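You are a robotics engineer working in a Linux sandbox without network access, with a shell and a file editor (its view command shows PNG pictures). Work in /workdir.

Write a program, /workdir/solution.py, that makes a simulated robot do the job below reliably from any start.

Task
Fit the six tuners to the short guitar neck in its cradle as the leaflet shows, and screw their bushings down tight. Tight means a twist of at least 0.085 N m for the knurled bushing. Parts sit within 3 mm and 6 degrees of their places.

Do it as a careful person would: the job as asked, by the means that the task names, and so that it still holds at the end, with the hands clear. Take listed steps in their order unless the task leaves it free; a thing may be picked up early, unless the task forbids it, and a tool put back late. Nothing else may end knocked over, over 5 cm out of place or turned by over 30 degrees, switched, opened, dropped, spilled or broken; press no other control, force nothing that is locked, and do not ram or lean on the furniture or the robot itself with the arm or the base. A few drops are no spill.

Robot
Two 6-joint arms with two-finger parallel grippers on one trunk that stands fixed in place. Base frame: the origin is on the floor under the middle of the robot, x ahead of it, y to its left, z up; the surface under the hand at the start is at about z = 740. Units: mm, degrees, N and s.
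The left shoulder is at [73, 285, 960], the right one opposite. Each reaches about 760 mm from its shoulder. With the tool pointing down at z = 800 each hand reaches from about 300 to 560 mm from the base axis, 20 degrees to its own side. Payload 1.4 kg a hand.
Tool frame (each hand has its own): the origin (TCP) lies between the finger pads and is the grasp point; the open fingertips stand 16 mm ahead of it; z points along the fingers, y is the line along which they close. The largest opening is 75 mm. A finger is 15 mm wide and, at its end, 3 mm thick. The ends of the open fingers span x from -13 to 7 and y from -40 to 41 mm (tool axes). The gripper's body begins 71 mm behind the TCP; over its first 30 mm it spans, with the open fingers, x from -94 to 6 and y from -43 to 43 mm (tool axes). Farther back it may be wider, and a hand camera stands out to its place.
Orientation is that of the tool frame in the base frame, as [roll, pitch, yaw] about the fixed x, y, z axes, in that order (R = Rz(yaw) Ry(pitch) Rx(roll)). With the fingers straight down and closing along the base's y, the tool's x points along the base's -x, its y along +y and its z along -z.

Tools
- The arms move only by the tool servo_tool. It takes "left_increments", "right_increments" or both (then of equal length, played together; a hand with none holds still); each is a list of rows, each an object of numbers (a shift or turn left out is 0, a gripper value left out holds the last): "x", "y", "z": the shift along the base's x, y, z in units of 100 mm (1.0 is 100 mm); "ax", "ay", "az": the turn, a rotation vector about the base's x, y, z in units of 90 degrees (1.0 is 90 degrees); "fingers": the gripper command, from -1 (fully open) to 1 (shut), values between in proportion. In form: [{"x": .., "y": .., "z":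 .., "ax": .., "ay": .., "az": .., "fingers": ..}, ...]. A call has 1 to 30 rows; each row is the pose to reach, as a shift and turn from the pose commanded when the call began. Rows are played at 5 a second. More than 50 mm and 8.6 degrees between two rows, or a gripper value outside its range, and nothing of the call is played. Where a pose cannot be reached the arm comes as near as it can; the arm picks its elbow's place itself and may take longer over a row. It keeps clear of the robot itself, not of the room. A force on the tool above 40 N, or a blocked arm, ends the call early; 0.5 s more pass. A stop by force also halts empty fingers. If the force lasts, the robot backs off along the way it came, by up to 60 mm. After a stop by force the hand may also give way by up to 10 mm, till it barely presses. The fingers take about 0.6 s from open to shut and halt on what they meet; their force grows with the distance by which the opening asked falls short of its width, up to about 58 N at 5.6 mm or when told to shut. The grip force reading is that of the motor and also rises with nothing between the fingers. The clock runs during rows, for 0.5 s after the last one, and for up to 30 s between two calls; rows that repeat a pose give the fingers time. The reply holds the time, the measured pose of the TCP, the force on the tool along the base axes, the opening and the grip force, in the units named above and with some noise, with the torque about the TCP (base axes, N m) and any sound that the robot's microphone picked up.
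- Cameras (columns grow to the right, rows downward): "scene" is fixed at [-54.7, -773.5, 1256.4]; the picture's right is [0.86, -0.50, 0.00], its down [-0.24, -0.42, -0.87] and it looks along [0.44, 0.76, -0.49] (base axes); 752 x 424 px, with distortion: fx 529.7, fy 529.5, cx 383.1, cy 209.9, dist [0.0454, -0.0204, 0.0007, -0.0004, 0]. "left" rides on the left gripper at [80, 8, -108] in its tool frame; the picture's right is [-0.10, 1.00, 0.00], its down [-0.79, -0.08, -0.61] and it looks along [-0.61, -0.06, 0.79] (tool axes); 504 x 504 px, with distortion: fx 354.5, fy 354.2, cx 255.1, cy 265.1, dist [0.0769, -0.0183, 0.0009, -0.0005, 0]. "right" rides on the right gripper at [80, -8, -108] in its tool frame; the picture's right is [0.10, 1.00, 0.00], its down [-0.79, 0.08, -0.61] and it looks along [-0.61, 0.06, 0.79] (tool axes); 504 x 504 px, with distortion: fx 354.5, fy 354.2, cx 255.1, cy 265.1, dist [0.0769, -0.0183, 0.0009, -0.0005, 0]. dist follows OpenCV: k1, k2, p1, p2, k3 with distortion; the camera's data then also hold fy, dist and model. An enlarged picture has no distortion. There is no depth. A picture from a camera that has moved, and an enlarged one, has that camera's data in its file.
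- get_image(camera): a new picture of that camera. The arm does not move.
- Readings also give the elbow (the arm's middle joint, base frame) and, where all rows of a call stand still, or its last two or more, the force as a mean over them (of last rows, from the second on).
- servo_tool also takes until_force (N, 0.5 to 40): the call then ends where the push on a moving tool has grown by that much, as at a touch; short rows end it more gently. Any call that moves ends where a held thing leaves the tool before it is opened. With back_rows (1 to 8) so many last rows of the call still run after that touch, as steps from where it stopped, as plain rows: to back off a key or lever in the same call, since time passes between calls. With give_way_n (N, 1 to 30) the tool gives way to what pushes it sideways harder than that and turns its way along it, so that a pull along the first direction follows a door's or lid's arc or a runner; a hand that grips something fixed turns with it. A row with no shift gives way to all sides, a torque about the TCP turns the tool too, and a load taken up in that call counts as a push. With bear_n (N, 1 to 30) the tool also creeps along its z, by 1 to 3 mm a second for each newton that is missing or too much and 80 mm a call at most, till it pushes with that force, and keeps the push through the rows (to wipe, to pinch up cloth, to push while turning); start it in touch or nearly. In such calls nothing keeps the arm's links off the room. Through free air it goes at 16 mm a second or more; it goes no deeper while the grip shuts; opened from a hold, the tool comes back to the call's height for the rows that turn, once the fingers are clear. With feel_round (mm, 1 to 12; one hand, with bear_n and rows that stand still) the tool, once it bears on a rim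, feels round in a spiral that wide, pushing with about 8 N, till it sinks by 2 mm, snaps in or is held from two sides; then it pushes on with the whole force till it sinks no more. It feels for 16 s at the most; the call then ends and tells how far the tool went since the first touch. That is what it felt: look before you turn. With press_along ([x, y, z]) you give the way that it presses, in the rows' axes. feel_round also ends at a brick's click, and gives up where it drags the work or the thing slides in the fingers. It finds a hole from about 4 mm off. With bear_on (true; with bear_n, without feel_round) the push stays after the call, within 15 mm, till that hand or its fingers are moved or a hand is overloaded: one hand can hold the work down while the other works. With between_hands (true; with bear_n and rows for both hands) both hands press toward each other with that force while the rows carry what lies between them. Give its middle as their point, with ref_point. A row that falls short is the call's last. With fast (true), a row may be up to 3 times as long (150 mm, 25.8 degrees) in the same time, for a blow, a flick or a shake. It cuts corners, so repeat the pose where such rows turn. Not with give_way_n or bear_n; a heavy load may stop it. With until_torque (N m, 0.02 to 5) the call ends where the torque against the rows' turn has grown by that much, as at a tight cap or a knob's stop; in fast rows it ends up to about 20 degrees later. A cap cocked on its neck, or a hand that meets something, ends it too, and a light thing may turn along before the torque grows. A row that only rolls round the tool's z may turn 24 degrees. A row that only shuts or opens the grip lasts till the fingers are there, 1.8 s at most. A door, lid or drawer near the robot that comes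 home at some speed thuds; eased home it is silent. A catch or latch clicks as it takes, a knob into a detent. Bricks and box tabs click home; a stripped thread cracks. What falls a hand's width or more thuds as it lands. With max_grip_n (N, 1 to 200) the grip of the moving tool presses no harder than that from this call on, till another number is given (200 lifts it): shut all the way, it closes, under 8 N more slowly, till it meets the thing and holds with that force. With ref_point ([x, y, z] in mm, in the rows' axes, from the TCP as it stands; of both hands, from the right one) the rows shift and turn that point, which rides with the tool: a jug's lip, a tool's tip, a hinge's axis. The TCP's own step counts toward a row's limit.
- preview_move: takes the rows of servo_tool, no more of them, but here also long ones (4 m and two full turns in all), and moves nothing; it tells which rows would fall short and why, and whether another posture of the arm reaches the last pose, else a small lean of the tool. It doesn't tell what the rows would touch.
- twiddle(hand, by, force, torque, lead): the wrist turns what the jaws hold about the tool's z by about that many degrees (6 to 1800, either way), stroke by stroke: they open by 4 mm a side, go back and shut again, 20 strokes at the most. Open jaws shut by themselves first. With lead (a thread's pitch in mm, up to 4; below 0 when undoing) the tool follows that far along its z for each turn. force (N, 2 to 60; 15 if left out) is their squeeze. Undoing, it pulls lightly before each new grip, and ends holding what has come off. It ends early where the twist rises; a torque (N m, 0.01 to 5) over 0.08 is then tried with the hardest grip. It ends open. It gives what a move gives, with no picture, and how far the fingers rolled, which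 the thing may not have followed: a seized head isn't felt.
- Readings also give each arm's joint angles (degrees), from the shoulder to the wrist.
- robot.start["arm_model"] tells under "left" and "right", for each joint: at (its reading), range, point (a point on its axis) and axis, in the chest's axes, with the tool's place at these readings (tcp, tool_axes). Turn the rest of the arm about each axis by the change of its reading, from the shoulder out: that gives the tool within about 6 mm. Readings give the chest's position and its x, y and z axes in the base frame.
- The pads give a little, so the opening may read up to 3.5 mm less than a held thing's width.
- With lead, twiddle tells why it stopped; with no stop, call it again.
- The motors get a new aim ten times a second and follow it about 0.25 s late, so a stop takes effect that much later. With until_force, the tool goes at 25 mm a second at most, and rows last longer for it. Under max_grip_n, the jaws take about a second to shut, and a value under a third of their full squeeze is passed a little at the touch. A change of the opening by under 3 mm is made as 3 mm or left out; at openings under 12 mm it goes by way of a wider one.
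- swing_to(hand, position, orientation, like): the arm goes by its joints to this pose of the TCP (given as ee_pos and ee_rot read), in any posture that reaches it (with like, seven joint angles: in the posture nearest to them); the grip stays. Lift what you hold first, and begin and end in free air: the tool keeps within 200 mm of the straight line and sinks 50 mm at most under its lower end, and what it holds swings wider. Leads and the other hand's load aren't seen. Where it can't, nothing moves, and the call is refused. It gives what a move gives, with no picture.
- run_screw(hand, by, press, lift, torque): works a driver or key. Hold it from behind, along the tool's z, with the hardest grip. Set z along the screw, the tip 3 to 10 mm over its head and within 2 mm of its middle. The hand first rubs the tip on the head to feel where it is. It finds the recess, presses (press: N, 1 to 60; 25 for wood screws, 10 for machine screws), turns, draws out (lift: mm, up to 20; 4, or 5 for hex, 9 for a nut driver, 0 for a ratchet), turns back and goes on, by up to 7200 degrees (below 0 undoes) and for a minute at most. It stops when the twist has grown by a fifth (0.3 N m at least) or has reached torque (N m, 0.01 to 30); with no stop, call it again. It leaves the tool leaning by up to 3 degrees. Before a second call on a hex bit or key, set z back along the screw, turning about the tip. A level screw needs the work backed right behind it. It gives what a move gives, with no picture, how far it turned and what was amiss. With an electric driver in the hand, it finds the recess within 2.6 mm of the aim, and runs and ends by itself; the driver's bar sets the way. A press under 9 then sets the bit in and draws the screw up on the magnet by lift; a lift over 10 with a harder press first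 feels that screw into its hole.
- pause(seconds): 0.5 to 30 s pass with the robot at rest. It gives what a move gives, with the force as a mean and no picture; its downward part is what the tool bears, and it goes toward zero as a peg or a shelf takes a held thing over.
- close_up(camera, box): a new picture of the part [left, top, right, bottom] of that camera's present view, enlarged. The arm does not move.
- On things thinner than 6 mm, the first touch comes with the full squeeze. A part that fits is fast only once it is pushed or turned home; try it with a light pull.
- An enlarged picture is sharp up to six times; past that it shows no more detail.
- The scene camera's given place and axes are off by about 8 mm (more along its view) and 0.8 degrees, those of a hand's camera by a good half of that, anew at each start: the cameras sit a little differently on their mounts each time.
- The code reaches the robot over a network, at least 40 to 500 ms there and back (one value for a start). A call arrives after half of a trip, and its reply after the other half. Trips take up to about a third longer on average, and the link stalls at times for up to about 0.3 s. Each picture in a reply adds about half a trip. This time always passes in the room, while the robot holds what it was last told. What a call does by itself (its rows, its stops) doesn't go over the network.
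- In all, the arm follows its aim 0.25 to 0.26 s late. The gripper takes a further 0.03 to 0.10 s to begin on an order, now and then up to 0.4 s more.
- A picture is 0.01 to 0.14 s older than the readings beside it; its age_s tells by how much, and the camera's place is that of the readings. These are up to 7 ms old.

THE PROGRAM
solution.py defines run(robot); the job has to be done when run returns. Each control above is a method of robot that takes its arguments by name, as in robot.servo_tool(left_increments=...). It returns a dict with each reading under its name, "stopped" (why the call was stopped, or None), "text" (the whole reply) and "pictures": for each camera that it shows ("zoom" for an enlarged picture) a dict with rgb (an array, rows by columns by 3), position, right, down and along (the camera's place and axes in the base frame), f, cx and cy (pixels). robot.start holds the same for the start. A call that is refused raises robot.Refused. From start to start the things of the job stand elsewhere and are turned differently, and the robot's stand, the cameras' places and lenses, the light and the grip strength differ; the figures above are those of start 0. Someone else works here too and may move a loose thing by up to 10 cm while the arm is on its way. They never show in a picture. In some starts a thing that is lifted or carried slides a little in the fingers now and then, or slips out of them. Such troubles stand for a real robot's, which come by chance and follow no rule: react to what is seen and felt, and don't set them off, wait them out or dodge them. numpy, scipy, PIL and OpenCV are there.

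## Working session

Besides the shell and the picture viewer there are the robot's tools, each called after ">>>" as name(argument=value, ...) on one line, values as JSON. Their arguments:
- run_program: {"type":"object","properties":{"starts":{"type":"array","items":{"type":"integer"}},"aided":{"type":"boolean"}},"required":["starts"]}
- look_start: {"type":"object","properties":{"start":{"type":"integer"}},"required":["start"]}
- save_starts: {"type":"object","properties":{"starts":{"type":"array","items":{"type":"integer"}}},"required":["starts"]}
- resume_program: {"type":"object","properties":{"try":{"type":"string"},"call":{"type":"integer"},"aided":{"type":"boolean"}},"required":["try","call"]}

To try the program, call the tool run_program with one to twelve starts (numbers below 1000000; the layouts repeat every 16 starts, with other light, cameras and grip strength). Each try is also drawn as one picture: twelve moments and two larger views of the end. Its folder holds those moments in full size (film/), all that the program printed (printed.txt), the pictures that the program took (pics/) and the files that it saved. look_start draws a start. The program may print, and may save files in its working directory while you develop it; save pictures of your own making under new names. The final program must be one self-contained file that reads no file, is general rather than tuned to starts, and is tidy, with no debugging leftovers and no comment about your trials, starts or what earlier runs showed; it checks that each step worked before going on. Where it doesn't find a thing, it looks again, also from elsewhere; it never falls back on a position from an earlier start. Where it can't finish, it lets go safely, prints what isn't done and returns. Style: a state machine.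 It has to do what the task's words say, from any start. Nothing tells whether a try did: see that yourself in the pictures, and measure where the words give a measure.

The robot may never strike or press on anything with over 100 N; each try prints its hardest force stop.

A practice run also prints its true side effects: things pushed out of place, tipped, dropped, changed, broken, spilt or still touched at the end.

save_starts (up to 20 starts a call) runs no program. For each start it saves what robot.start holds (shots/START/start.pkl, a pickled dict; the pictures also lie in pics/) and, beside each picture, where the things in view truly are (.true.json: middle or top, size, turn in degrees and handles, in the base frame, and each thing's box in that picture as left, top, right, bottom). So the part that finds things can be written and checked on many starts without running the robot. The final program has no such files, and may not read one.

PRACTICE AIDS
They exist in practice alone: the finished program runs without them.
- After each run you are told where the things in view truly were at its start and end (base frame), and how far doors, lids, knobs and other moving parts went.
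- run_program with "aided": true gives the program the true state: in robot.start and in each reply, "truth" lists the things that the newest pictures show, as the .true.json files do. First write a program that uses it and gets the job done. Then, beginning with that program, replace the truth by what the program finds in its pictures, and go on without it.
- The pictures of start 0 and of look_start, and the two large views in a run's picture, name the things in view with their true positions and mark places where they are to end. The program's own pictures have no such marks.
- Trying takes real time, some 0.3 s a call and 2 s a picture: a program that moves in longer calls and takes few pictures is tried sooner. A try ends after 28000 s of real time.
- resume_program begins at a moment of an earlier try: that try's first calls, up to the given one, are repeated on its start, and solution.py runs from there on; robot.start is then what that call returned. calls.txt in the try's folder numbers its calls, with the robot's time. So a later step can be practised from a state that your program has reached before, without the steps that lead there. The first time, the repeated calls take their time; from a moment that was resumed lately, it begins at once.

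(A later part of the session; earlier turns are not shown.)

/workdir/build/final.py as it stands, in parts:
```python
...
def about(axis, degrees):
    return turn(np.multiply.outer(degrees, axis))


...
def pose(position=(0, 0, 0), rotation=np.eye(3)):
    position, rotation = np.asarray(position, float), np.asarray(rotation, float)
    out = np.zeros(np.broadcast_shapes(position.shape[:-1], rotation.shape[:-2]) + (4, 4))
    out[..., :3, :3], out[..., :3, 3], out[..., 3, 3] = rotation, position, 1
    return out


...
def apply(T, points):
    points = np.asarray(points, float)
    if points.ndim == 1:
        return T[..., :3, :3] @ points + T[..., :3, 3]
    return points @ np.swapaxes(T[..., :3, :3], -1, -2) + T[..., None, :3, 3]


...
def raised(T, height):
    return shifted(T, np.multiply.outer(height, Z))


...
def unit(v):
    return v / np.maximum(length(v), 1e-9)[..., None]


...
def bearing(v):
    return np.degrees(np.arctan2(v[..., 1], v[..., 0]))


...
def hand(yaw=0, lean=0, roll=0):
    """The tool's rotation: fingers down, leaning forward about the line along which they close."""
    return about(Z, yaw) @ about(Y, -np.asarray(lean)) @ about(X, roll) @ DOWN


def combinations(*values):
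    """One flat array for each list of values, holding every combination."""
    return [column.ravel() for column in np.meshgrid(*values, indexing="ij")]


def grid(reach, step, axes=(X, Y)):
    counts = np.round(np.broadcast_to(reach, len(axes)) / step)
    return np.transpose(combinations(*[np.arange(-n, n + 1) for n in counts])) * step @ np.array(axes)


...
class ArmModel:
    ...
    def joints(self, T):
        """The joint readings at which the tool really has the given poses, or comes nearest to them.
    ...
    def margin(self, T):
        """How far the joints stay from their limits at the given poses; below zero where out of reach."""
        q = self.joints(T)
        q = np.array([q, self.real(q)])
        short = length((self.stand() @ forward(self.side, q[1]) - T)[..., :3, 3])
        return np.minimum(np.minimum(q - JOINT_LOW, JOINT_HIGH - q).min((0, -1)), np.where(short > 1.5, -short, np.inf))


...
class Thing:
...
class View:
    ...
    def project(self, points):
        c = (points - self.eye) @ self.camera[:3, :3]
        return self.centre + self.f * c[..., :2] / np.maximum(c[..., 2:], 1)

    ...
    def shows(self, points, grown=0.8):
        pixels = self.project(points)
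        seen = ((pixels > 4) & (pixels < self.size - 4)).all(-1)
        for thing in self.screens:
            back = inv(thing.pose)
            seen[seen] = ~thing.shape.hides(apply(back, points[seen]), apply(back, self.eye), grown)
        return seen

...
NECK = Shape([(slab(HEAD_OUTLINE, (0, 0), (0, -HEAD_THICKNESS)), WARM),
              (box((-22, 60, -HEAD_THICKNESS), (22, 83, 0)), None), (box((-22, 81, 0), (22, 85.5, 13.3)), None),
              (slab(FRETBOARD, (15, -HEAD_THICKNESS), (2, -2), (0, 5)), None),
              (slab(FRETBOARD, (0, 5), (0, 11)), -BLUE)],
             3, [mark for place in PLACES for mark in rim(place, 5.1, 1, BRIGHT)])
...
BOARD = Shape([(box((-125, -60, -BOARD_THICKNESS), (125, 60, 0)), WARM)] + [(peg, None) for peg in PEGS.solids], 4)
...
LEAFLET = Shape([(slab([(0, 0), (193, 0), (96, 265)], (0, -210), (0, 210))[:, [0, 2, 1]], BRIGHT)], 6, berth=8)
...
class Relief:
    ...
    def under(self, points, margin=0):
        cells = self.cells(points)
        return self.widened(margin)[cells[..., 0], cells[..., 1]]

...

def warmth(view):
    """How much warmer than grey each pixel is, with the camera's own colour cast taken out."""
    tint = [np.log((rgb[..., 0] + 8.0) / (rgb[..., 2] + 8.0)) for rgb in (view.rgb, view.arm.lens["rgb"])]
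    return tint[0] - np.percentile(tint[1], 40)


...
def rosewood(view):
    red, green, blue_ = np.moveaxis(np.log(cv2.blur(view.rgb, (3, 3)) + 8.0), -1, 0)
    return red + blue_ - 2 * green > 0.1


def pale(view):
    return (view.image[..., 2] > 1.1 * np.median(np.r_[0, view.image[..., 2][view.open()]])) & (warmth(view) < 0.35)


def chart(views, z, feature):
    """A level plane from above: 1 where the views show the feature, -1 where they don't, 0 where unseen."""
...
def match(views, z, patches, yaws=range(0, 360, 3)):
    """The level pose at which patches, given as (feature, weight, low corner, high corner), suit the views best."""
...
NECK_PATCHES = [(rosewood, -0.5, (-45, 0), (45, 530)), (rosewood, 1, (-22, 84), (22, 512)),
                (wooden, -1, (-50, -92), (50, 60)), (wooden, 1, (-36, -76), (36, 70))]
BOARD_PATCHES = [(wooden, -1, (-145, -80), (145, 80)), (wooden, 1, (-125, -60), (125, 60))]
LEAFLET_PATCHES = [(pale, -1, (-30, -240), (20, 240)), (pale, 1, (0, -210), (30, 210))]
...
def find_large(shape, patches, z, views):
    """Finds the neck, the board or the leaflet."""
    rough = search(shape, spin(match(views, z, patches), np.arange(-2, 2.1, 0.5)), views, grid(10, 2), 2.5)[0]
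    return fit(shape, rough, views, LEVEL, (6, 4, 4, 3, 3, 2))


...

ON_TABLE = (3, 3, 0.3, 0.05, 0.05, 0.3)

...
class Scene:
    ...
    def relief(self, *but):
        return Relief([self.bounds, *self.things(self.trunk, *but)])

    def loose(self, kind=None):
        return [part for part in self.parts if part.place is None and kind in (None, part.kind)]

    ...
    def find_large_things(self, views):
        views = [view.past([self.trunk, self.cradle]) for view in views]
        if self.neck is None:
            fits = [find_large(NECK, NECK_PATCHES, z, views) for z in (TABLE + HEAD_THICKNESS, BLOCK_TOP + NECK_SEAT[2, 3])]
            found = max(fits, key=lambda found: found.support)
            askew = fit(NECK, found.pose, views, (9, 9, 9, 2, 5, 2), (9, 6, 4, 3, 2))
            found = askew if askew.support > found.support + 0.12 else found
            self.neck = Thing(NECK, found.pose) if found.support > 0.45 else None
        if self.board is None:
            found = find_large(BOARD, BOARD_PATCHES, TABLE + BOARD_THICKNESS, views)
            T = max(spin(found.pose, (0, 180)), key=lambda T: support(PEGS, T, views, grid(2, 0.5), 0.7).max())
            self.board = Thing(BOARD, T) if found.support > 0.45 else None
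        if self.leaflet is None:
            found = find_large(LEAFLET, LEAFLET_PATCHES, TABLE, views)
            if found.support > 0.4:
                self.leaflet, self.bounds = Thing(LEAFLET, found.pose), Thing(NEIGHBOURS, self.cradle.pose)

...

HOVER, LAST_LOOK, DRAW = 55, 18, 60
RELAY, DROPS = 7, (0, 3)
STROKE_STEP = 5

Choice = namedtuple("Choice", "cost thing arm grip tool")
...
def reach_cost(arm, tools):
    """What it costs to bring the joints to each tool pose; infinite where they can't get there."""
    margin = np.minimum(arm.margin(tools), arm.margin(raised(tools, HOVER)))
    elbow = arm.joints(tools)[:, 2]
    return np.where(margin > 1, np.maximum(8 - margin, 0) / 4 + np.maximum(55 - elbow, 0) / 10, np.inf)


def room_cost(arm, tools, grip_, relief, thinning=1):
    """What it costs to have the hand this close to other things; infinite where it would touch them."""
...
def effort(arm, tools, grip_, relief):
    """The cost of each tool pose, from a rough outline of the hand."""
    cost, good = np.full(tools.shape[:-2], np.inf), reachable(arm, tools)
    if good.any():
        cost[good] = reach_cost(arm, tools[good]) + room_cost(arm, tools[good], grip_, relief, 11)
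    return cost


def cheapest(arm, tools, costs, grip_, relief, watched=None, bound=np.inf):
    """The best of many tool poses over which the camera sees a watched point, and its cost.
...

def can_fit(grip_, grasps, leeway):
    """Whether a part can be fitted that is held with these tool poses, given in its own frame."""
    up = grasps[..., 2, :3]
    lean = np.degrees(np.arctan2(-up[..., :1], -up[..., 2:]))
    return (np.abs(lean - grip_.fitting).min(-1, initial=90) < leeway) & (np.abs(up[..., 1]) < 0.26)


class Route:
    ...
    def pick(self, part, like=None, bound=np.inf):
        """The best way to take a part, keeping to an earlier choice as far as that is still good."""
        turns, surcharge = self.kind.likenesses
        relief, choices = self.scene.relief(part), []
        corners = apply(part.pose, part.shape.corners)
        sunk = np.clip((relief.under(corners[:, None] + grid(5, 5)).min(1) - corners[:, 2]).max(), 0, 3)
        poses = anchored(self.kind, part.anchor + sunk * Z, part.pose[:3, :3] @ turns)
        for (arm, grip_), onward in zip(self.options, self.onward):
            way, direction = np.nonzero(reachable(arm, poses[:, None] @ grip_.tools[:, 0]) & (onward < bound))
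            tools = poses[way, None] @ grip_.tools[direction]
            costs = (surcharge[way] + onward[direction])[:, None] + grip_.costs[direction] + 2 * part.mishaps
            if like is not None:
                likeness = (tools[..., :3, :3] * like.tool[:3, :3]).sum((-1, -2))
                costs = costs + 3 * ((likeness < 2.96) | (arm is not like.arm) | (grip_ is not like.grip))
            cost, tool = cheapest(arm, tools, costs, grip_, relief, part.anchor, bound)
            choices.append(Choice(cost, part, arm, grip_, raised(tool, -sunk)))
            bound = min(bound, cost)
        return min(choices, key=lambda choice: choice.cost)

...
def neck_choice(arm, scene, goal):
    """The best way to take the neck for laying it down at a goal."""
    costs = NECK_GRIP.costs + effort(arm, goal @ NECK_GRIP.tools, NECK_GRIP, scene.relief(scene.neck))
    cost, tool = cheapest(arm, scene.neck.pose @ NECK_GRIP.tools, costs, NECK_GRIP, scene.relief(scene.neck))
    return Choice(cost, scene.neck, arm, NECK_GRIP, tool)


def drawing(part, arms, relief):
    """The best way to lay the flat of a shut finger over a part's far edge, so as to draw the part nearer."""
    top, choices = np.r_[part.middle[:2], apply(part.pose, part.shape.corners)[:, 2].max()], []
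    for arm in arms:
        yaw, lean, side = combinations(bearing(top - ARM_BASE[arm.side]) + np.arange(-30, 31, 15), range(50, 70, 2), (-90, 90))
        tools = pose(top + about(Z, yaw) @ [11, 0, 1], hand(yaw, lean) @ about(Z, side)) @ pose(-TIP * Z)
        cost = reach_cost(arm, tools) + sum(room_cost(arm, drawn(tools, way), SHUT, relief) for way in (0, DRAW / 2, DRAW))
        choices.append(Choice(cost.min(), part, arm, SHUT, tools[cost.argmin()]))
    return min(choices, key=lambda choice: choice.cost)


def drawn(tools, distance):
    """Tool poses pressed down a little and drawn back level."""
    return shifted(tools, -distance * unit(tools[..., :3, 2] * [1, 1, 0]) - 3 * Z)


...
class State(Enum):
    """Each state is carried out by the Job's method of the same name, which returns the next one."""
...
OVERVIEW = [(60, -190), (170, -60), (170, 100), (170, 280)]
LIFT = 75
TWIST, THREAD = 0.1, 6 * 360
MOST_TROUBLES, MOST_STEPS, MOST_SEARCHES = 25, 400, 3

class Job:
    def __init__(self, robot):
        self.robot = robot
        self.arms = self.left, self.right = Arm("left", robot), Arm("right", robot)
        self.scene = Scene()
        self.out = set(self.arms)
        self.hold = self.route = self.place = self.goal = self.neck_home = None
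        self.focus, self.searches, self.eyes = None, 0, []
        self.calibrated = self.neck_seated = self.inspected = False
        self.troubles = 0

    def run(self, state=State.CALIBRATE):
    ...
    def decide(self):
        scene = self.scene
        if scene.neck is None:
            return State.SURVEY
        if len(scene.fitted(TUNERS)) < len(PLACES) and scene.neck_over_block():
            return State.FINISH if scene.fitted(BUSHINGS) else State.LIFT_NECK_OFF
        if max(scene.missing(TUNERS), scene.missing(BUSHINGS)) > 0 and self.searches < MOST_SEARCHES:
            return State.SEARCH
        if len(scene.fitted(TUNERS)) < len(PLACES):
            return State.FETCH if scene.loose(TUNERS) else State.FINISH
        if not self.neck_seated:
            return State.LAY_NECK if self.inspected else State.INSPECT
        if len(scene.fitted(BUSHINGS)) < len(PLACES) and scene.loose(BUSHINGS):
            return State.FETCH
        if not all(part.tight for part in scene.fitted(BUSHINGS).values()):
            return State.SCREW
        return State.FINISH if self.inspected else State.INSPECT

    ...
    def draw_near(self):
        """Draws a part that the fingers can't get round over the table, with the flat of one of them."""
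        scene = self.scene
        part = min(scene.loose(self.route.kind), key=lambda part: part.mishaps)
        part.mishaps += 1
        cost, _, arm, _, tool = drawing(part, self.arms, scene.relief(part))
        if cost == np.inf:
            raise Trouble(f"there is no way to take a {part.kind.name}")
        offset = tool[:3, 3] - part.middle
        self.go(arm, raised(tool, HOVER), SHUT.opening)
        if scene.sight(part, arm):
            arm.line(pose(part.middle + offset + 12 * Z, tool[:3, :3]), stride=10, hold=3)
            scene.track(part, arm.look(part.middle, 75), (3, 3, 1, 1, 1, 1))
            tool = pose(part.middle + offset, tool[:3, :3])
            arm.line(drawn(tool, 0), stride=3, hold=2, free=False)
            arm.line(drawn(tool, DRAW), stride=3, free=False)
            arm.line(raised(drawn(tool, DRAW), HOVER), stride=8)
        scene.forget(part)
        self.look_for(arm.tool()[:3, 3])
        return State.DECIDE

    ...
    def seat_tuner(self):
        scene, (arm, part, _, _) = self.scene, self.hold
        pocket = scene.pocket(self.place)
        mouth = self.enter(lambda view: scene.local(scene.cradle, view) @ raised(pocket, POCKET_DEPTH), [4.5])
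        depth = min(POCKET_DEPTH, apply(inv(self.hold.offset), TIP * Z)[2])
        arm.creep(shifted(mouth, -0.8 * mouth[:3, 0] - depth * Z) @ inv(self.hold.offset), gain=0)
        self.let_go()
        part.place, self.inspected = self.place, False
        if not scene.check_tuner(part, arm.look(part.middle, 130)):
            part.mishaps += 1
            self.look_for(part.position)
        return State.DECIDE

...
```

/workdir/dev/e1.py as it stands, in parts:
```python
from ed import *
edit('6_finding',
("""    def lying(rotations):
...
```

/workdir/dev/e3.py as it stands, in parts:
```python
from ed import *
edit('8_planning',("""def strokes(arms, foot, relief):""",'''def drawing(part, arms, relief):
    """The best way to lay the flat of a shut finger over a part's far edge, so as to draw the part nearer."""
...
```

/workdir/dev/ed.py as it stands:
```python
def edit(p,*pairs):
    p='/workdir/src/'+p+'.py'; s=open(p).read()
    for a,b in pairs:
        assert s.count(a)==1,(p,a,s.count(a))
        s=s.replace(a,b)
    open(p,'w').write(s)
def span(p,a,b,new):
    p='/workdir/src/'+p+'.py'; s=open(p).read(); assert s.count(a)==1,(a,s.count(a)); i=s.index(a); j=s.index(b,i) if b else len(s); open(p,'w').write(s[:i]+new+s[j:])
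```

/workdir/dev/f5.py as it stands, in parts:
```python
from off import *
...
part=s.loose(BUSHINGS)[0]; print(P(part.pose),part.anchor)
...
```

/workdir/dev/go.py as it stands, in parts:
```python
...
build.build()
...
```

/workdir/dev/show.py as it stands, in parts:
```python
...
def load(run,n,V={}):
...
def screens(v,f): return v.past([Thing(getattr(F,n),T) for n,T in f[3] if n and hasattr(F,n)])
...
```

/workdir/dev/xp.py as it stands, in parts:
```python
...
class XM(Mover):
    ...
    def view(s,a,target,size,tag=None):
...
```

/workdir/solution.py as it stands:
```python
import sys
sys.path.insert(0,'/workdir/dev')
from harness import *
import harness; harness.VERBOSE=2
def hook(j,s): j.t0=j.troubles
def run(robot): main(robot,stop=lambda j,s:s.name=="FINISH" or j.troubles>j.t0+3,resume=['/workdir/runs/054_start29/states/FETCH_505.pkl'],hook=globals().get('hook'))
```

View /workdir/tmp/a.png

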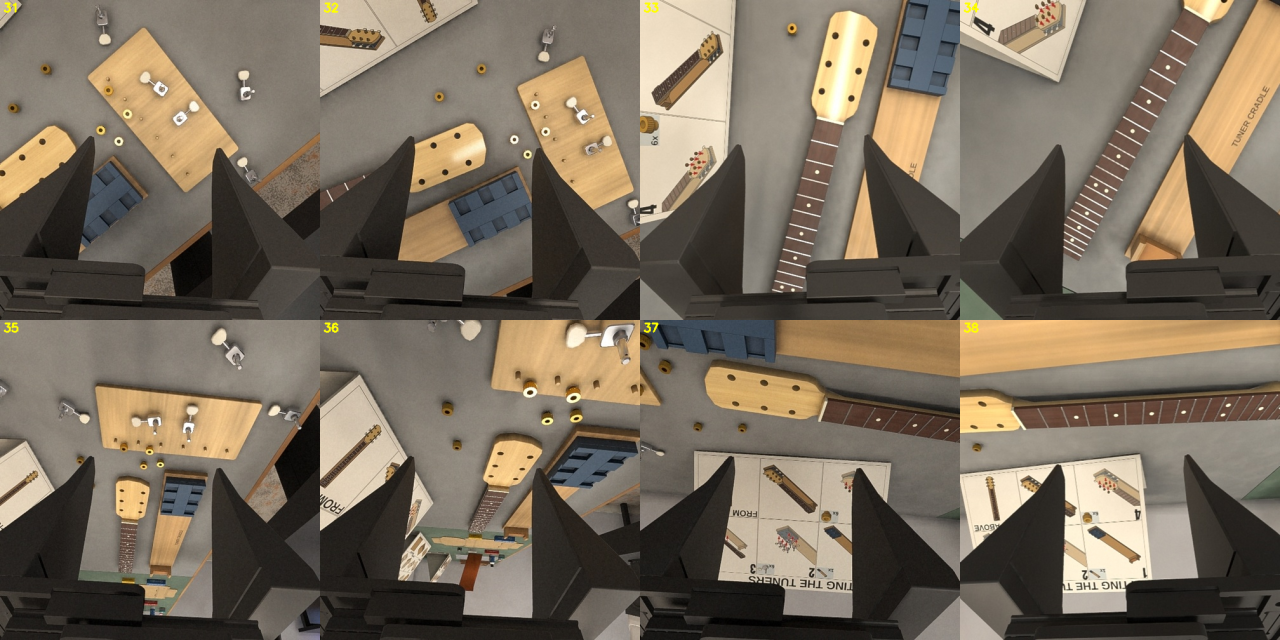

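```bash
cd /workdir/dev; cat > f6.py <<'E'
from show import *
np.set_printoptions(linewidth=200,suppress=True,precision=2)
run='054_start25'
views=[load(run,n) for n in range(31,35)]
for f in views[0].d['fits']: print(f[0],round(f[2],2),f[1][:3,3],round(bearing(f[1][:3,0])))
f=views[0].d['fits'][0]; views=[screens(v,f) for v in views]
print(views[0].arm.lens is None)
ims=[]
for ft in (rosewood,wooden):
    c=chart(views,753,ft); ims.append(np.uint8((c+1)*127))
T=match(views,753,NECK_PATCHES); print(T[:3,3],bearing(T[:3,0]))
top=np.hstack([cv2.resize(i,(700,400)) for i in ims]); bot=np.hstack([cv2.resize(np.uint8(rosewood(v)*255),(350,350)) for v in views])
cv2.imwrite('../tmp/a.png',np.vstack([top,bot]))
E
python3 f6.py
```

```text
NECK 0.13 [ 355.86 -162.24  753.11] 90
NECK 0.11 [ 361.61 -163.89  789.7 ] 90
NECK 0.13 [ 356.06 -162.37  756.2 ] 90
BOARD 0.82 [ 406.16 -184.64  748.87] 0
LEAFLET 0.8 [656.04  88.85 740.  ] 4
NECK 0.08 [ 341.7  -167.48  753.06] -2
NECK 0.09 [ 340.86 -195.85  789.73] -1
NECK 0.09 [ 344.3  -194.41  794.89] -1
NECK 0.2 [ 503.32 -595.41  753.09] 179
NECK 0.19 [353.09 646.72 789.66] 179
NECK 0.17 [ 505.95 -592.25  750.61] 178
False
[ 360. -164.  753.] 89.99999999999999
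```

View /workdir/tmp/a.png

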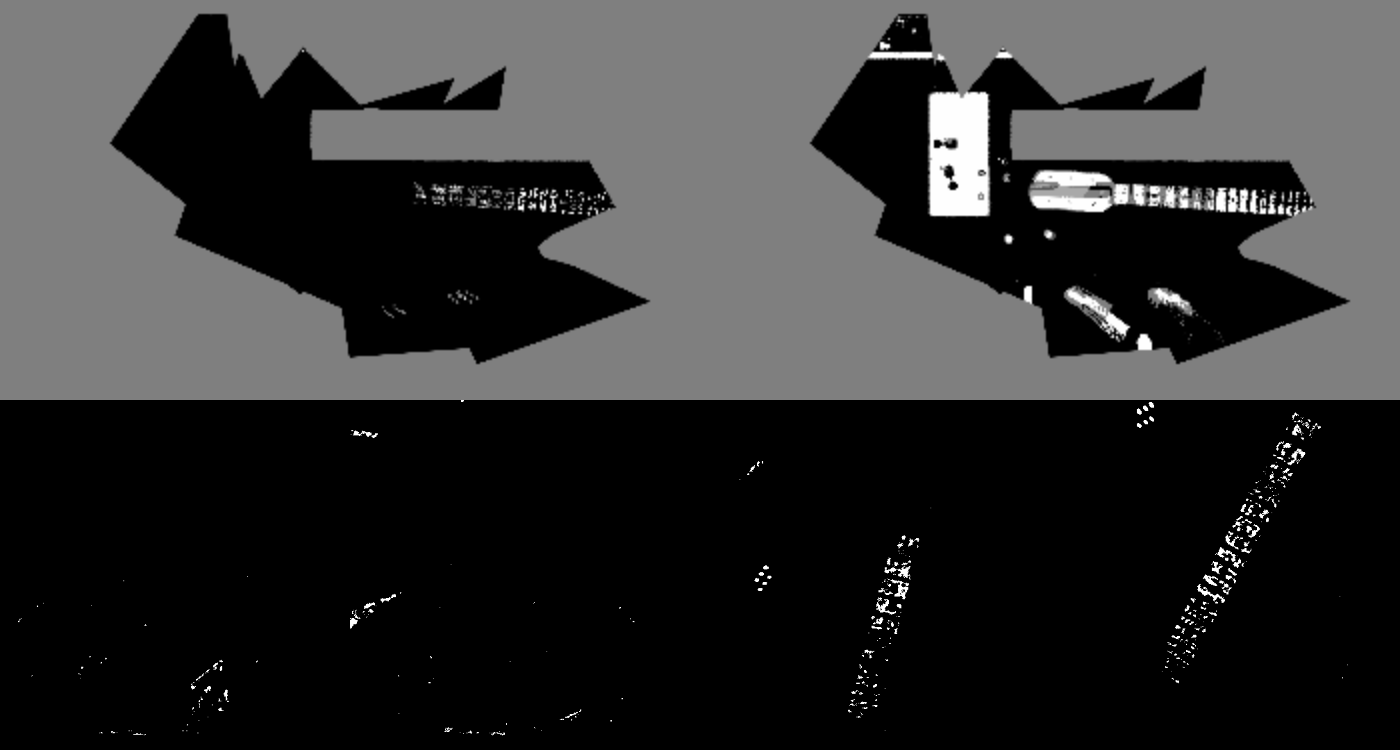

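```bash
cd /workdir/dev; cat > f7.py <<'E'
from show import *
import glob,re
np.set_printoptions(linewidth=200,suppress=True,precision=2)
def mag(rgb):
    r,g,b=np.moveaxis(np.log(cv2.blur(rgb,(3,3))+8.0),-1,0); return r+b-2*g
for d in sorted(glob.glob('/workdir/runs/054_start*')+glob.glob('/workdir/runs/047_start*')):
    run=d.split('/')[-1]
    try: views=[load(run,n) for n in range(29,38)]
    except Exception as e: print(run,e); continue
    views=[v for v in views if any(f[0]=='NECK' for f in v.d['fits'])]
    fs=[f for v in views for f in v.d['fits'] if f[0]=='NECK']; T=max(fs,key=lambda f:f[2])
    T=T[1] if T[2]>.45 else pose([480,40.3,752.1],about(Z,-3))
    out=[]
    for side in('left','right'):
        vs=[v for v in views if v.arm.side==side][:3]
        if not vs: continue
        got={k:[] for k in 'fht'}
        for v in vs:
            m=mag(v.rgb)
            for k,pts in(('f',apply(T,grid((15,190),2)+[0,295,11])),('h',apply(T,grid((15,60),2))),('t',apply(T,grid((10,190),2)+[45,295,-13]))):
                px=np.int32(v.project(pts[v.shows(pts,3)])); got[k]+=list(m[px[:,1],px[:,0]])
        cast=np.median(mag(vs[0].arm.lens['rgb']))
        out.append('%s cast %.2f '%(side[0],cast)+' '.join('%s%s'%(k,np.percentile(np.array(x)-cast,(15,50,85))) for k,x in got.items() if len(x)>50))
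    print(run[2:],' | '.join(out))
E
python3 f7.py
```

```text
7_start1 l cast -0.01 f[0.05 0.1  0.14] t[-0.02 -0.01 -0.  ] | r cast -0.03 f[0.06 0.11 0.14] h[-0.2  -0.19 -0.17] t[-0.03 -0.01 -0.  ]
7_start10 l cast 0.02 f[0.03 0.1  0.13] t[-0.01  0.01  0.02] | r cast 0.01 f[0.1  0.14 0.18] h[-0.19 -0.17 -0.16] t[-0.    0.01  0.03]
7_start11 l cast 0.02 f[0.04 0.1  0.13] t[-0.02 -0.01  0.  ] | r cast 0.03 f[0.1  0.15 0.19] h[-0.21 -0.19 -0.18] t[-0.    0.01  0.07]
7_start13 l cast -0.00 f[0.04 0.12 0.15] h[-0.24 -0.18 -0.01] t[-0.02 -0.01  0.  ] | r cast 0.03 f[0.09 0.13 0.16] h[-0.26 -0.23 -0.2 ] t[-0.02 -0.    0.04]
7_start14 l cast 0.03 f[0.06 0.12 0.14] t[-0.03 -0.01  0.  ] | r cast 0.01 f[0.07 0.11 0.16] h[-0.22 -0.2  -0.19] t[-0.03 -0.01  0.07]
7_start2 l cast 0.01 f[0.07 0.13 0.16] h[-0.21 -0.19 -0.17] t[-0.02 -0.01  0.12] | r cast 0.00 f[0.09 0.12 0.15] h[-0.21 -0.2  -0.19] t[-0.02 -0.01  0.03]
7_start3 l cast -0.01 f[0.04 0.1  0.13] t[-0.02 -0.01 -0.  ] | r cast -0.01 f[0.05 0.11 0.14] h[-0.28 -0.19 -0.17] t[-0.02 -0.01 -0.  ]
7_start4 l cast -0.03 f[0.06 0.11 0.15] t[-0.02  0.    0.01] | r cast -0.03 f[0.08 0.13 0.17] h[-0.27 -0.23 -0.21] t[-0.02 -0.01 -0.01]
7_start5 l cast -0.01 f[0.06 0.13 0.16] h[-0.2  -0.19 -0.17] t[-0.01  0.    0.01] | r cast 0.01 f[0.09 0.14 0.18] h[-0.22 -0.21 -0.2 ] t[-0.01  0.02  0.12]
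7_start6 l cast 0.02 f[0.04 0.11 0.14] h[-0.19 -0.17 -0.1 ] t[-0.01 -0.01  0.01] | r cast 0.04 
7_start8 l cast -0.00 f[0.06 0.11 0.14] h[-0.17 -0.16 -0.12] t[-0.01 -0.01  0.01] | r cast 0.02 f[0.07 0.11 0.14] h[-0.21 -0.2  -0.16] t[-0.01 -0.01 -0.01]
7_start9 l cast -0.01 f[0.06 0.11 0.14] h[-0.18 -0.12 -0.03] t[-0.01 -0.    0.01] | r cast -0.01 h[-0.28 -0.25 -0.17] t[-0.01  0.01  0.01]
4_start18 l cast 0.02 f[0.07 0.14 0.17] h[-0.21 -0.2  -0.18] t[-0.01 -0.    0.09] | r cast -0.01 f[0.1  0.14 0.17] h[-0.21 -0.2  -0.19] t[-0.01 -0.    0.04]
4_start20 l cast -0.07 f[0.07 0.11 0.14] h[-0.17 -0.16 -0.12] t[-0.01 -0.    0.  ] | r cast -0.02 f[0.07 0.11 0.15] h[-0.21 -0.19 -0.17] t[-0.02 -0.01  0.01]
4_start21 l cast 0.03 f[0.06 0.13 0.16] h[-0.26 -0.24 -0.22] t[-0.01 -0.    0.01] | r cast 0.05 f[0.11 0.15 0.2 ] h[-0.22 -0.21 -0.19] t[-0.01  0.04  0.15]
4_start22 l cast 0.01 f[0.05 0.11 0.14] h[-0.2  -0.18 -0.13] t[-0.01  0.    0.  ] | r cast -0.01 
4_start23 l cast 0.02 f[0.05 0.11 0.13] t[-0.02 -0.    0.01] | r cast -0.01 f[0.07 0.12 0.16] h[-0.18 -0.16 -0.15] t[-0.01  0.    0.01]
4_start25 l cast -0.04 f[0.05 0.11 0.14] h[-0.22 -0.18 -0.04] t[-0.02 -0.01  0.01] | r cast -0.03 f[0.06 0.1  0.14] h[-0.2  -0.19 -0.16] t[-0.01  0.    0.02]
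4_start26 l cast 0.03 f[0.06 0.12 0.15] h[-0.24 -0.23 -0.21] t[-0.02 -0.    0.01] | r cast 0.03 f[0.09 0.14 0.17] h[-0.21 -0.2  -0.19] t[-0.02 -0.01  0.  ]
4_start27 l cast 0.02 f[0.04 0.11 0.14] t[-0.02 -0.01  0.01] | r cast 0.02 f[0.08 0.14 0.18] h[-0.22 -0.21 -0.19] t[-0.02 -0.01  0.04]
4_start28 l cast 0.01 f[0.05 0.12 0.14] h[-0.24 -0.23 -0.21] t[-0.01  0.    0.01] | r cast 0.03 f[0.07 0.12 0.15] h[-0.21 -0.2  -0.19] t[-0.01 -0.01  0.  ]
4_start29 l cast -0.04 f[0.07 0.13 0.17] h[-0.21 -0.2  -0.19] t[-0.01  0.    0.02] | r cast 0.01 f[0.1  0.14 0.18] h[-0.23 -0.2  -0.19] t[-0.01 -0.01  0.03]
4_start30 l cast -0.04 f[0.07 0.13 0.16] t[-0.02 -0.    0.01] | r cast -0.01 f[0.08 0.13 0.17] h[-0.22 -0.21 -0.19] t[-0.02  0.    0.09]
4_start31 l cast 0.01 f[0.04 0.11 0.13] t[-0.02 -0.    0.  ] | r cast 0.00 f[0.08 0.12 0.17] h[-0.21 -0.19 -0.17] t[-0.01  0.    0.  ]
```

```bash
cd /workdir; grep -v "local\|examine\|^  hold\|^    turn" runs/054_start18/log.txt | grep -B9 -A22 "out of the left" | cut -c1-200;  grep -v "examine\|^    turn" runs/054_start18/log.txt | grep -B8 -A3 "not where it was" | cut -c1-200
```

```text
  track TUNER True v143 C0.59 T0.92 [442.6  46.9 764.2] t0.4 b-0 moved [-0.8  0.6 -0.8  0.   0.3 -0.2]
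  check_tuner True [-0.8  0.6 -0.8  0.   0.3 -0.2] | tune[456, 45, 785] y-90 t0
  track TUNER True v143 C0.59 T0.92 [394.8  87.9 764.3] t0.6 b-180 moved [-0.5 -0.3 -0.7 -0.4  0.3 -0.1]
  check_tuner True [-0.5 -0.3 -0.7 -0.4  0.3 -0.1] | tune[378, 87, 785] y91 t0
== LAY_NECK [341 t=657 real=1314 pics=144]
  fretboard True v145 N0.58 [572.7  28.5 751.3] t0.8 b-0 moved [ 0.9 -0.3  0.8  0.  -0.   0.1] | neck[571, 246, 753] y-90 t0
  take cost 1.8 left w 47 [573.4 255.5 757.4] t179.2 b-90 q [  1.  72.  40.  69.   2. -92.]
  track NECK True v146 N0.77 [572.5  28.5 751.3] t0.8 b-0 moved [-0.2  0.  -0.  -0.  -0.   0. ]
  track NECK True v147 N0.52 [572.6  28.5 751.3] t0.8 b-0 moved [ 0.1 -0.   0.   0.   0.  -0.1]
PRINT Trouble in LAY_NECK: a place is out of the left arm's reach
== RECOVER [355 t=689 real=1394 pics=148]
== SURVEY [364 t=708 real=1429 pics=148]
  large ['[569.1  29.  752.8] t0.0 b-0', '[ 452.1 -131.8  748.1] t0.0 b-0', '[675.3 167.7 739.9] t0.0 b-8']
== INSPECT [374 t=731 real=1478 pics=152]
  track TUNER True v152 C0.43 T0.90 [396.8  47.2 765.6] t1.0 b-179 moved [ 1.   0.4 -0.1 -0.8 -0.6  0.7]
  check_tuner True [ 1.   0.4 -0.1 -0.8 -0.6  0.7] | tune[378, 45, 785] y90 t0
  track TUNER True v152 C0.44 T0.94 [443.5   5.5 765.1] t0.3 b-0 moved [-0.5  0.5 -0.5  0.2  0.1 -0.5]
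  check_tuner True [-0.5  0.5 -0.5  0.2  0.1 -0.5] | tune[456, 3, 785] y-90 t0
  track TUNER True v152 C0.44 T0.94 [444.2  88.5 765.2] t0.2 b0 moved [ 0.5 -0.5 -0.4  0.  -0.2  0.1]
  check_tuner True [ 0.5 -0.5 -0.4  0.  -0.2  0.1] | tune[456, 87, 785] y-90 t0
  track TUNER True v152 C0.44 T0.94 [395.9   5.2 765.1] t0.3 b-179 moved [-0.   0.4 -0.5  0.3 -0.   0.9]
  check_tuner True [-0.   0.4 -0.5  0.3 -0.   0.9] | tune[378, 3, 785] y90 t0
  track TUNER True v152 C0.44 T0.94 [443.6  47.9 765.4] t0.4 b-0 moved [-0.3  1.  -0.2  0.2 -0.3 -0.4]
  check_tuner True [-0.3  1.  -0.2  0.2 -0.3 -0.4] | tune[456, 45, 785] y-90 t0
  track TUNER True v152 C0.44 T0.94 [396.   88.5 765.2] t0.3 b-179 moved [ 0.3 -0.3 -0.4 -0.3 -0.1  0.6]
  check_tuner True [ 0.3 -0.3 -0.4 -0.3 -0.1  0.6] | tune[378, 87, 785] y91 t0
== LAY_NECK [376 t=741 real=1490 pics=153]
  fretboard True v154 N0.71 [570.3  29.  752.7] t0.0 b0 moved [ 1.2  0.  -0.1  0.   0.   0.4] | neck[568, 247, 753] y-90 t0
  take cost 1.4 left w 47 [568.3 256.  758.8] t175.0 b-90 q [  1.  64.  58.  56.   2. -92.]
  track NECK True v155 N0.77 [570.4  29.  752.7] t0.1 b0 moved [ 0.1  0.  -0.  -0.1  0.  -0. ]
  track NECK True v156 N0.71 [570.3  29.  752.7] t0.1 b0 moved [-0.1  0.  -0.  -0.  -0.   0. ]
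  took w47.2 [389 t=768 real=1517 pics=157]
  took w16.8 [318 t=627 real=1259 pics=135]
== CARRY [318 t=627 real=1259 pics=135]
  hold v135 T0.80 w16.8 offset [ 3.8  0.1 20.8] change [ 0.3  0.3 -0.1  0.1  0.1  0.1] at [506.1 199.3 802.7] t0.6 b60 | tune[512, 211, 825] y-30 t1
  destination [441.9  45.9 768.6] t0.0 b-0 q [-30.  57.  63.  58.  -1. -33.]
== SEAT_TUNER [320 t=631 real=1266 pics=136]
  hold v136 T0.80 w16.8 offset [ 3.8  0.2 20.8] change [ 0.   0.  -0.  -0.1 -0.1  0.2] at [440.5  44.9 801.7] t0.3 b-0 | tune[453, 42, 824] y-90 t0
    local v136 T0.80 C0.29 [ 1.1  1.9 -0.3 -0.   0.1  0.2]
  hold v137 T0.72 w16.8 offset [ 3.9  0.1 20.8] change [ 0.1 -0.1  0.   0.1  0.  -0.1] at [443.2  48.6 781.4] t0.3 b0 | tune[456, 47, 804] y-90 t0
PRINT Trouble in SEAT_TUNER: the cradle or the neck is not where it was
== RECOVER [323 t=633 real=1270 pics=138]
== CARRY [324 t=637 real=1274 pics=138]
  hold v138 T0.75 w16.8 offset [ 3.8  0.1 20.7] change [-0.   0.  -0.1  0.1  0.   0. ] at [443.1  47.9 848.5] t0.4 b0 | tune[456, 47, 871] y-90 t0
```

```bash
cd /workdir/dev; cat > e4.py <<'E'
from ed import *
span('6_finding',"def warmth(view):","def pale(view):",'''def tint(view, mix):
    """A mix of each pixel's logarithmic colours, with the camera's own colour cast taken out."""
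    here, usual = [np.log(cv2.blur(rgb, (3, 3)) + 8.0) @ mix for rgb in (view.rgb, view.arm.lens["rgb"])]
    return here - np.percentile(usual, 40)


def warmth(view):
    return tint(view, [1, 0, -1])


def blue(view):
    return warmth(view) < -0.22


def wooden(view):
    return warmth(view) > 0.25


def rosewood(view):
    return tint(view, [1, -2, 1]) > 0.065


''')
edit('7_scene',("ON_TABLE = (3, 3, 0.3, 0.05, 0.05, 0.3)","ON_TABLE = (3, 3, 0.05, 0.01, 0.01, 0.3)"))
edit('8_planning',("elbow = arm.joints(tools)[:, 2]","elbow = arm.joints(tools)[..., 2]"),
("""    costs = NECK_GRIP.costs + effort(arm, goal @ NECK_GRIP.tools, NECK_GRIP, scene.relief(scene.neck))
    cost, tool = cheapest(arm, scene.neck.pose @ NECK_GRIP.tools, costs, NECK_GRIP, scene.relief(scene.neck))
""","""    tools, relief = scene.neck.pose @ NECK_GRIP.tools, scene.relief(scene.neck)
    costs = NECK_GRIP.costs + effort(arm, goal @ NECK_GRIP.tools, NECK_GRIP, relief)
    cost, tool = cheapest(arm, tools, np.where(arm.margin(raised(tools, LIFT)) > 1, costs, np.inf), NECK_GRIP, relief)
"""),
("HOVER, LAST_LOOK, DRAW = 55, 18, 60","HOVER, LAST_LOOK, LIFT, DRAW = 55, 18, 75, 60"),
("""        yaw, lean, side = combinations(bearing(top - ARM_BASE[arm.side]) + np.arange(-30, 31, 15), range(50, 70, 2), (-90, 90))
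        tools = pose(top + about(Z, yaw) @ [11, 0, 1], hand(yaw, lean) @ about(Z, side)) @ pose(-TIP * Z)
        cost = reach_cost(arm, tools) + sum(room_cost(arm, drawn(tools, way), SHUT, relief) for way in (0, DRAW / 2, DRAW))
""","""        yaws = bearing(top - ARM_BASE[arm.side]) + np.arange(-30, 31, 15)
        yaw, lean, side, past = combinations(yaws, range(50, 70, 2), (-90, 90), (11, 5))
        tools = pose(top + past[:, None] * (about(Z, yaw) @ X) + Z, hand(yaw, lean) @ about(Z, side)) @ pose(-TIP * Z)
        cost = reach_cost(arm, tools) + sum(room_cost(arm, drawn(tools, way), SHUT, relief) for way in (0, DRAW / 2, DRAW))
        cost += 11 - past
"""),
("unit(tools[..., :3, 2] * [1, 1, 0]) - 3 * Z)","unit(tools[..., :3, 2] * [1, 1, 0]) - PRESS * Z)"),
("STROKE_STEP = 5","STROKE_STEP = 5\nPRESS = 3"))
edit('9_job',("LIFT = 75\n",""),
("MOST_TROUBLES, MOST_STEPS, MOST_SEARCHES = 25, 400, 3","MOST_TROUBLES, MOST_STEPS, MOST_SEARCHES, MOST_DRAWS = 25, 400, 3, 8"),
("        self.troubles = 0\n","        self.troubles = self.draws = 0\n"),
("return State.FETCH if scene.loose(TUNERS) else State.FINISH","return State.FETCH if scene.loose(TUNERS) and self.draws < MOST_DRAWS else State.FINISH"),
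("len(PLACES) and scene.loose(BUSHINGS):","len(PLACES) and scene.loose(BUSHINGS) and self.draws < MOST_DRAWS:"),
("        part.mishaps += 1\n        cost, _, arm","        part.mishaps, self.draws = part.mishaps + 1, self.draws + 1\n        cost, _, arm"))
E
python3 e4.py; cd ..; python3 dev/go.py '=s.name in("SEARCH","RECOVER")' 054_start29:505 'import harness; harness.VERBOSE=2
F.PRESS=6
def hook(j,s): j.draws=0'
```

```text
['/workdir/runs/054_start29/states/FETCH_505.pkl']
```

>>> resume_program(try="054_start29", call=505, aided=true)

```text
start 29: the program ran to its end; ended at 933 s after 0 calls; force stops 0; side effects: none; picture: runs/056_start29/film.png
truly, at the start (base frame, mm): short guitar neck middle [566.0, 180.0, 753.0], turned -97.0 degrees; sealed tuner middle [367.0, -169.0, 769.0], turned 37.0 degrees; sealed tuner middle [708.0, -308.0, 760.0], turned 125.0 degrees; sealed tuner middle [437.0, -260.0, 769.0], turned 180.0 degrees; sealed tuner middle [498.0, -284.0, 769.0], turned 72.0 degrees; sealed tuner middle [328.0, -80.0, 760.0], turned 35.0 degrees; sealed tuner middle [631.0, -204.0, 760.0], turned -63.0 degrees; knurled bushing middle [759.0, -302.0, 746.0], turned -97.0 degrees; knurled bushing middle [293.0, -283.0, 746.0], turned -34.0 degrees; knurled bushing middle [492.0, -236.0, 755.0], turned -32.0 degrees; knurled bushing middle [456.0, -154.0, 746.0], turned -42.0 degrees; knurled bushing middle [517.0, -144.0, 746.0], turned -85.0 degrees; knurled bushing middle [606.0, -253.0, 746.0], turned -61.0 degrees; tuner board middle [457.0, -235.0, 749.0], turned -90.0 degrees; neck cradle middle [417.0, 170.0, 765.0], turned -90.0 degrees; red patch lead middle [539.0, -517.0, 743.0]
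truly, at the end (base frame, mm): short guitar neck middle [417.0, 162.0, 790.0], turned -90.0 degrees; sealed tuner middle [378.0, -97.0, 785.0], turned 90.0 degrees; sealed tuner middle [456.0, -13.0, 785.0], turned -90.0 degrees; sealed tuner middle [456.0, -97.0, 785.0], turned -89.0 degrees; sealed tuner middle [378.0, -55.0, 785.0], turned 89.0 degrees; sealed tuner middle [456.0, -55.0, 785.0], turned -89.0 degrees; sealed tuner middle [378.0, -13.0, 785.0], turned 90.0 degrees; knurled bushing middle [759.0, -302.0, 746.0], turned -97.0 degrees; knurled bushing middle [393.0, -55.0, 798.0], turned -78.0 degrees; knurled bushing middle [393.0, -97.0, 798.0], turned -1.0 degrees; knurled bushing middle [441.0, -97.0, 798.0], turned -28.0 degrees; knurled bushing middle [441.0, -55.0, 798.0], turned -42.0 degrees; knurled bushing middle [441.0, -13.0, 798.0], turned 14.0 degrees; neck cradle middle [417.0, 170.0, 765.0], turned -90.0 degrees; tuner board middle [457.0, -235.0, 749.0], turned -90.0 degrees; tuner leaflet middle [784.0, -10.0, 873.0], turned -94.0 degrees
Trouble in DRAW_NEAR: there is no way to take a bushing
[505 t=932 real=5 pics=0]
```

```bash
cd /workdir; cat runs/056_start29/log.txt | cut -c1-200
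```

```text
resume /workdir/runs/054_start29/states/FETCH_505.pkl 1.7990956823080655
== FETCH [505 t=932 real=0 pics=0]
== DRAW_NEAR [505 t=932 real=4 pics=0]
PRINT Trouble in DRAW_NEAR: there is no way to take a bushing
== RECOVER [505 t=932 real=5 pics=0]
END [505 t=932 real=5 pics=0]
```

```bash
cd /workdir/dev; cat > e5.py <<'E'
from ed import *
edit('8_planning',("""        corners = apply(part.pose, part.shape.corners)
        sunk = np.clip((relief.under(corners[:, None] + grid(5, 5)).min(1) - corners[:, 2]).max(), 0, 3)
""","""        sunk = sunken(part, relief)
"""),
("def can_fit(",'''def sunken(part, relief):
    """How far a part seems to reach into what it lies on; the hand is then as much higher than it seems."""
    corners = apply(part.pose, part.shape.corners)
    return np.clip((relief.under(corners[:, None] + grid(5, 5)).min(1) - corners[:, 2]).max(), 0, 3)


def can_fit('''),
("""        cost = reach_cost(arm, tools) + sum(room_cost(arm, drawn(tools, way), SHUT, relief) for way in (0, DRAW / 2, DRAW))
        cost += 11 - past
""","""        cost = 11 - past + reach_cost(arm, tools)
        for way in (0, DRAW / 2, DRAW):
            cost += room_cost(arm, drawn(tools, way, 2 - sunken(part, relief)), SHUT, relief)
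"""),
("def drawn(tools, distance):","def drawn(tools, distance, depth=5):"),("PRESS * Z","depth * Z"),("\nPRESS = 3",""))
E
python3 e5.py; cd ..; python3 dev/go.py '=s.name in("SEARCH","RECOVER")' 054_start29:505 'import harness; harness.VERBOSE=2
def hook(j,s): j.draws=0'; cd dev; python3 f5.py | head -9
```

```text
['/workdir/runs/054_start29/states/FETCH_505.pkl']
[ 762.7 -302.3  736.3] t0.2 b-0 [ 762.7 -302.3  744.8]
762.7 736.3 cost 0.9 right [ 761.2 -302.   756. ] t118.0 b90 [ -4.5  84.6  46.3 -10.   -4.7  84.3] 1.8s -0.6
740 739 cost 0.0 right [ 739.8 -302.   760.7] t128.0 b75 [-0.9 75.6 55.4  0.8 10.4 95.2] 1.0s 5.0
759 739 cost 0.4 right [ 757.2 -302.   758.2] t116.0 b90 [ -4.6  82.9  51.5 -15.5  -4.8  84.4] 1.2s -0.9
770 739 cost 1.2 right [ 768.5 -302.9  758.2] t116.0 b-60 [  -3.8   86.2   42.9   -5.7  -30.9 -110. ] 1.0s -0.9
775 739 cost 1.8 right [ 773.5 -302.9  758.2] t116.0 b-60 [  -3.8   89.    37.1   -2.7  -30.8 -110. ] 1.1s -0.9
780 739 cost 7.7 right [ 772.2 -302.   758.2] t116.0 b90 [-4.4 89.2 37.9 -8.2 -4.7 84.4] 1.0s -0.9
785 739 cost inf left [ 785.  -302.1  761.1] t130.0 b-160 [-32.7  88.8  20.9  25.3  29.2 -63.3] 1.3s 5.1
State.DRAW_NEARTraceback (most recent call last):
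  File "/workdir/dev/f5.py", line 8, in <module>
    print(step(j,'FETCH')); print(step(j,'DRAW_NEAR')); print(np.vstack(harness.SPY.rows)[::4])
                                  ~~~~^^^^^^^^^^^^^^^
  File "/workdir/dev/off.py", line 23, in step
    try: return getattr(job,State[name].value)()
                ~~~~~~~~~~~~~~~~~~~~~~~~~~~~~~^^
  File "/workdir/build/final.py", line 1886, in draw_near
    part.mishaps, self.draws = part.mishaps + 1, self.draws + 1
                                                 ^^^^^^^^^^
AttributeError: 'Job' object has no attribute 'draws'
```

>>> resume_program(try="054_start29", call=505, aided=true)

```text
start 29: the program ran to its end; ended at 959 s after 7 calls; force stops 0; side effects: none; picture: runs/057_start29/film.png
truly, at the start (base frame, mm): short guitar neck middle [566.0, 180.0, 753.0], turned -97.0 degrees; sealed tuner middle [367.0, -169.0, 769.0], turned 37.0 degrees; sealed tuner middle [708.0, -308.0, 760.0], turned 125.0 degrees; sealed tuner middle [437.0, -260.0, 769.0], turned 180.0 degrees; sealed tuner middle [498.0, -284.0, 769.0], turned 72.0 degrees; sealed tuner middle [328.0, -80.0, 760.0], turned 35.0 degrees; sealed tuner middle [631.0, -204.0, 760.0], turned -63.0 degrees; knurled bushing middle [759.0, -302.0, 746.0], turned -97.0 degrees; knurled bushing middle [293.0, -283.0, 746.0], turned -34.0 degrees; knurled bushing middle [492.0, -236.0, 755.0], turned -32.0 degrees; knurled bushing middle [456.0, -154.0, 746.0], turned -42.0 degrees; knurled bushing middle [517.0, -144.0, 746.0], turned -85.0 degrees; knurled bushing middle [606.0, -253.0, 746.0], turned -61.0 degrees; tuner board middle [457.0, -235.0, 749.0], turned -90.0 degrees; neck cradle middle [417.0, 170.0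, 765.0], turned -90.0 degrees; red patch lead middle [539.0, -517.0, 743.0]
truly, at the end (base frame, mm): short guitar neck middle [417.0, 162.0, 790.0], turned -90.0 degrees; sealed tuner middle [378.0, -97.0, 785.0], turned 90.0 degrees; sealed tuner middle [456.0, -97.0, 785.0], turned -89.0 degrees; sealed tuner middle [378.0, -55.0, 785.0], turned 89.0 degrees; sealed tuner middle [456.0, -55.0, 785.0], turned -89.0 degrees; sealed tuner middle [378.0, -13.0, 785.0], turned 90.0 degrees; knurled bushing middle [738.0, -303.0, 747.0], turned -85.0 degrees; knurled bushing middle [393.0, -55.0, 798.0], turned -78.0 degrees; knurled bushing middle [393.0, -97.0, 798.0], turned -1.0 degrees; knurled bushing middle [441.0, -97.0, 798.0], turned -28.0 degrees; knurled bushing middle [441.0, -55.0, 798.0], turned -42.0 degrees; knurled bushing middle [441.0, -13.0, 798.0], turned 14.0 degrees; yellow patch lead middle [703.0, -516.0, 743.0]; blue patch lead middle [621.0, -516.0, 743.0]; tuner board middle [457.0, -235.0, 749.0], turned -90.0 degrees; red patch lead middle [539.0, -517.0, 743.0]
[512 t=959 real=23 pics=2]
```

```bash
cd /workdir; cat runs/057_start29/log.txt | cut -c1-200
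```

```text
resume /workdir/runs/054_start29/states/FETCH_505.pkl 1.7990956823080655
== FETCH [505 t=932 real=0 pics=0]
== DRAW_NEAR [505 t=932 real=6 pics=0]
  sight True v0 B0.94 [ 758.5 -302.5  736.9] t0.4 b-0 moved [-4.2 -0.2  0.6] | bush[759, -302, 746] y-97 t0
       line None by [ -4.7  -2.1 -42.5] err [ 0.   0.8 -0.1  0.   0.2  0.1] F [-6.79  0.47  3.16]
  track BUSHING True v1 B0.94 [ 757.9 -303.9  737.6] t0.3 b-0 moved [-0.6 -1.4  0.7 -0.   0.1 -0. ]
    turn True q6 84 lag -0.25 err [0.7 0.3 2.3] F [-4.68  0.57  3.24] M [ 0.01  0.1  -0.04]
       line None by [ -1.8  -1.9 -17.2] err [ 0.7  0.3  2.3  0.  -0.4 -0. ] F [-4.68  0.57  3.24]
    turn True q6 84 lag -0.67 err [-0.5  0.2  0.3] F [ 6.3 -0.7 -2.8] M [ 0.01  0.04 -0.04]
       line None by [-60.7  -0.1  -2.3] err [-0.5  0.2  0.3  0.   0.1 -0.2] F [ 6.3 -0.7 -2.8]
       line None by [ 0.5 -0.2 54.7] err [-0.4  0.3 -0.6  0.1  0.  -0.2] F [-0.3  0.5 -1.7]
== SEARCH [512 t=959 real=23 pics=2]
END [512 t=959 real=23 pics=2]
```

```bash
cd /workdir; python3 dev/go.py '=s.name=="FINISH" or j.troubles>8' -; cp -r src tmp/src_058; cp build/final.py tmp/final_058.py; cd dev; cat > f8.py <<'E'
from show import *
import glob
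for d in sorted(glob.glob('/workdir/runs/054_start*')):
    run=d.split('/')[-1]
    views=[load(run,n) for n in range(29,38)]
    views=[screens(v,[f for f in v.d['fits'] if f[0]=='NECK'][0]) for v in views if any(f[0]=='NECK' for f in v.d['fits'])][:4]
    r=[find_large(s,p,z,views) for s,p,z in((NECK,NECK_PATCHES,753.1),(BOARD,BOARD_PATCHES,749),(LEAFLET,LEAFLET_PATCHES,740))]
    print(run,['%.2f %s'%(f.support,f.pose[:2,3].round()) for f in r])
E
python3 f8.py; df -h /workdir | tail -1
```

```text
054_start18 ['0.65 [572.  28.]', '0.61 [ 458. -135.]', '0.70 [675. 168.]']
054_start20 ['0.72 [453.  -5.]', '0.72 [ 357. -183.]', '0.89 [613. 108.]']
054_start21 ['0.64 [593.  42.]', '0.68 [ 458. -135.]', '0.91 [696. 176.]']
054_start22 ['0.67 [534. 135.]', '0.68 [457. -84.]', '0.34 [660. 206.]']
054_start23 ['0.67 [464. -39.]', '0.68 [ 356. -234.]', '0.71 [592.  -1.]']
054_start25 ['0.47 [479.  39.]', '0.74 [ 406. -185.]', '0.80 [656.  89.]']
054_start26 ['0.72 [469.  42.]', '0.78 [ 357. -136.]', '0.77 [611. 141.]']
054_start27 ['0.75 [571. -95.]', '0.67 [ 458. -283.]', '0.82 [705. -24.]']
054_start28 ['0.67 [467.  40.]', '0.71 [ 358. -135.]', '0.87 [614. 170.]']
054_start29 ['0.74 [542. -36.]', '0.61 [ 458. -234.]', '0.93 [692.  -5.]']
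054_start30 ['0.81 [596. -93.]', '0.73 [ 458. -284.]', '0.85 [692. -16.]']
054_start31 ['0.62 [480. -12.]', '0.75 [ 406. -234.]', '0.60 [656.  66.]']
/dev/vda        252G   23G   59G  29% /
```

```bash
cd /workdir/dev; python3 - <<'E'
from ed import *
edit('7_scene',("Thing(NECK, found.pose) if found.support > 0.45","Thing(NECK, found.pose) if found.support > 0.38"))
E
cd ..; python3 dev/go.py '=s.name=="FINISH" or j.troubles>8' -; rm -r tmp/src_058; cp -r src tmp/src_058; cp build/final.py tmp/final_058.py
```

```text
(no output)
```

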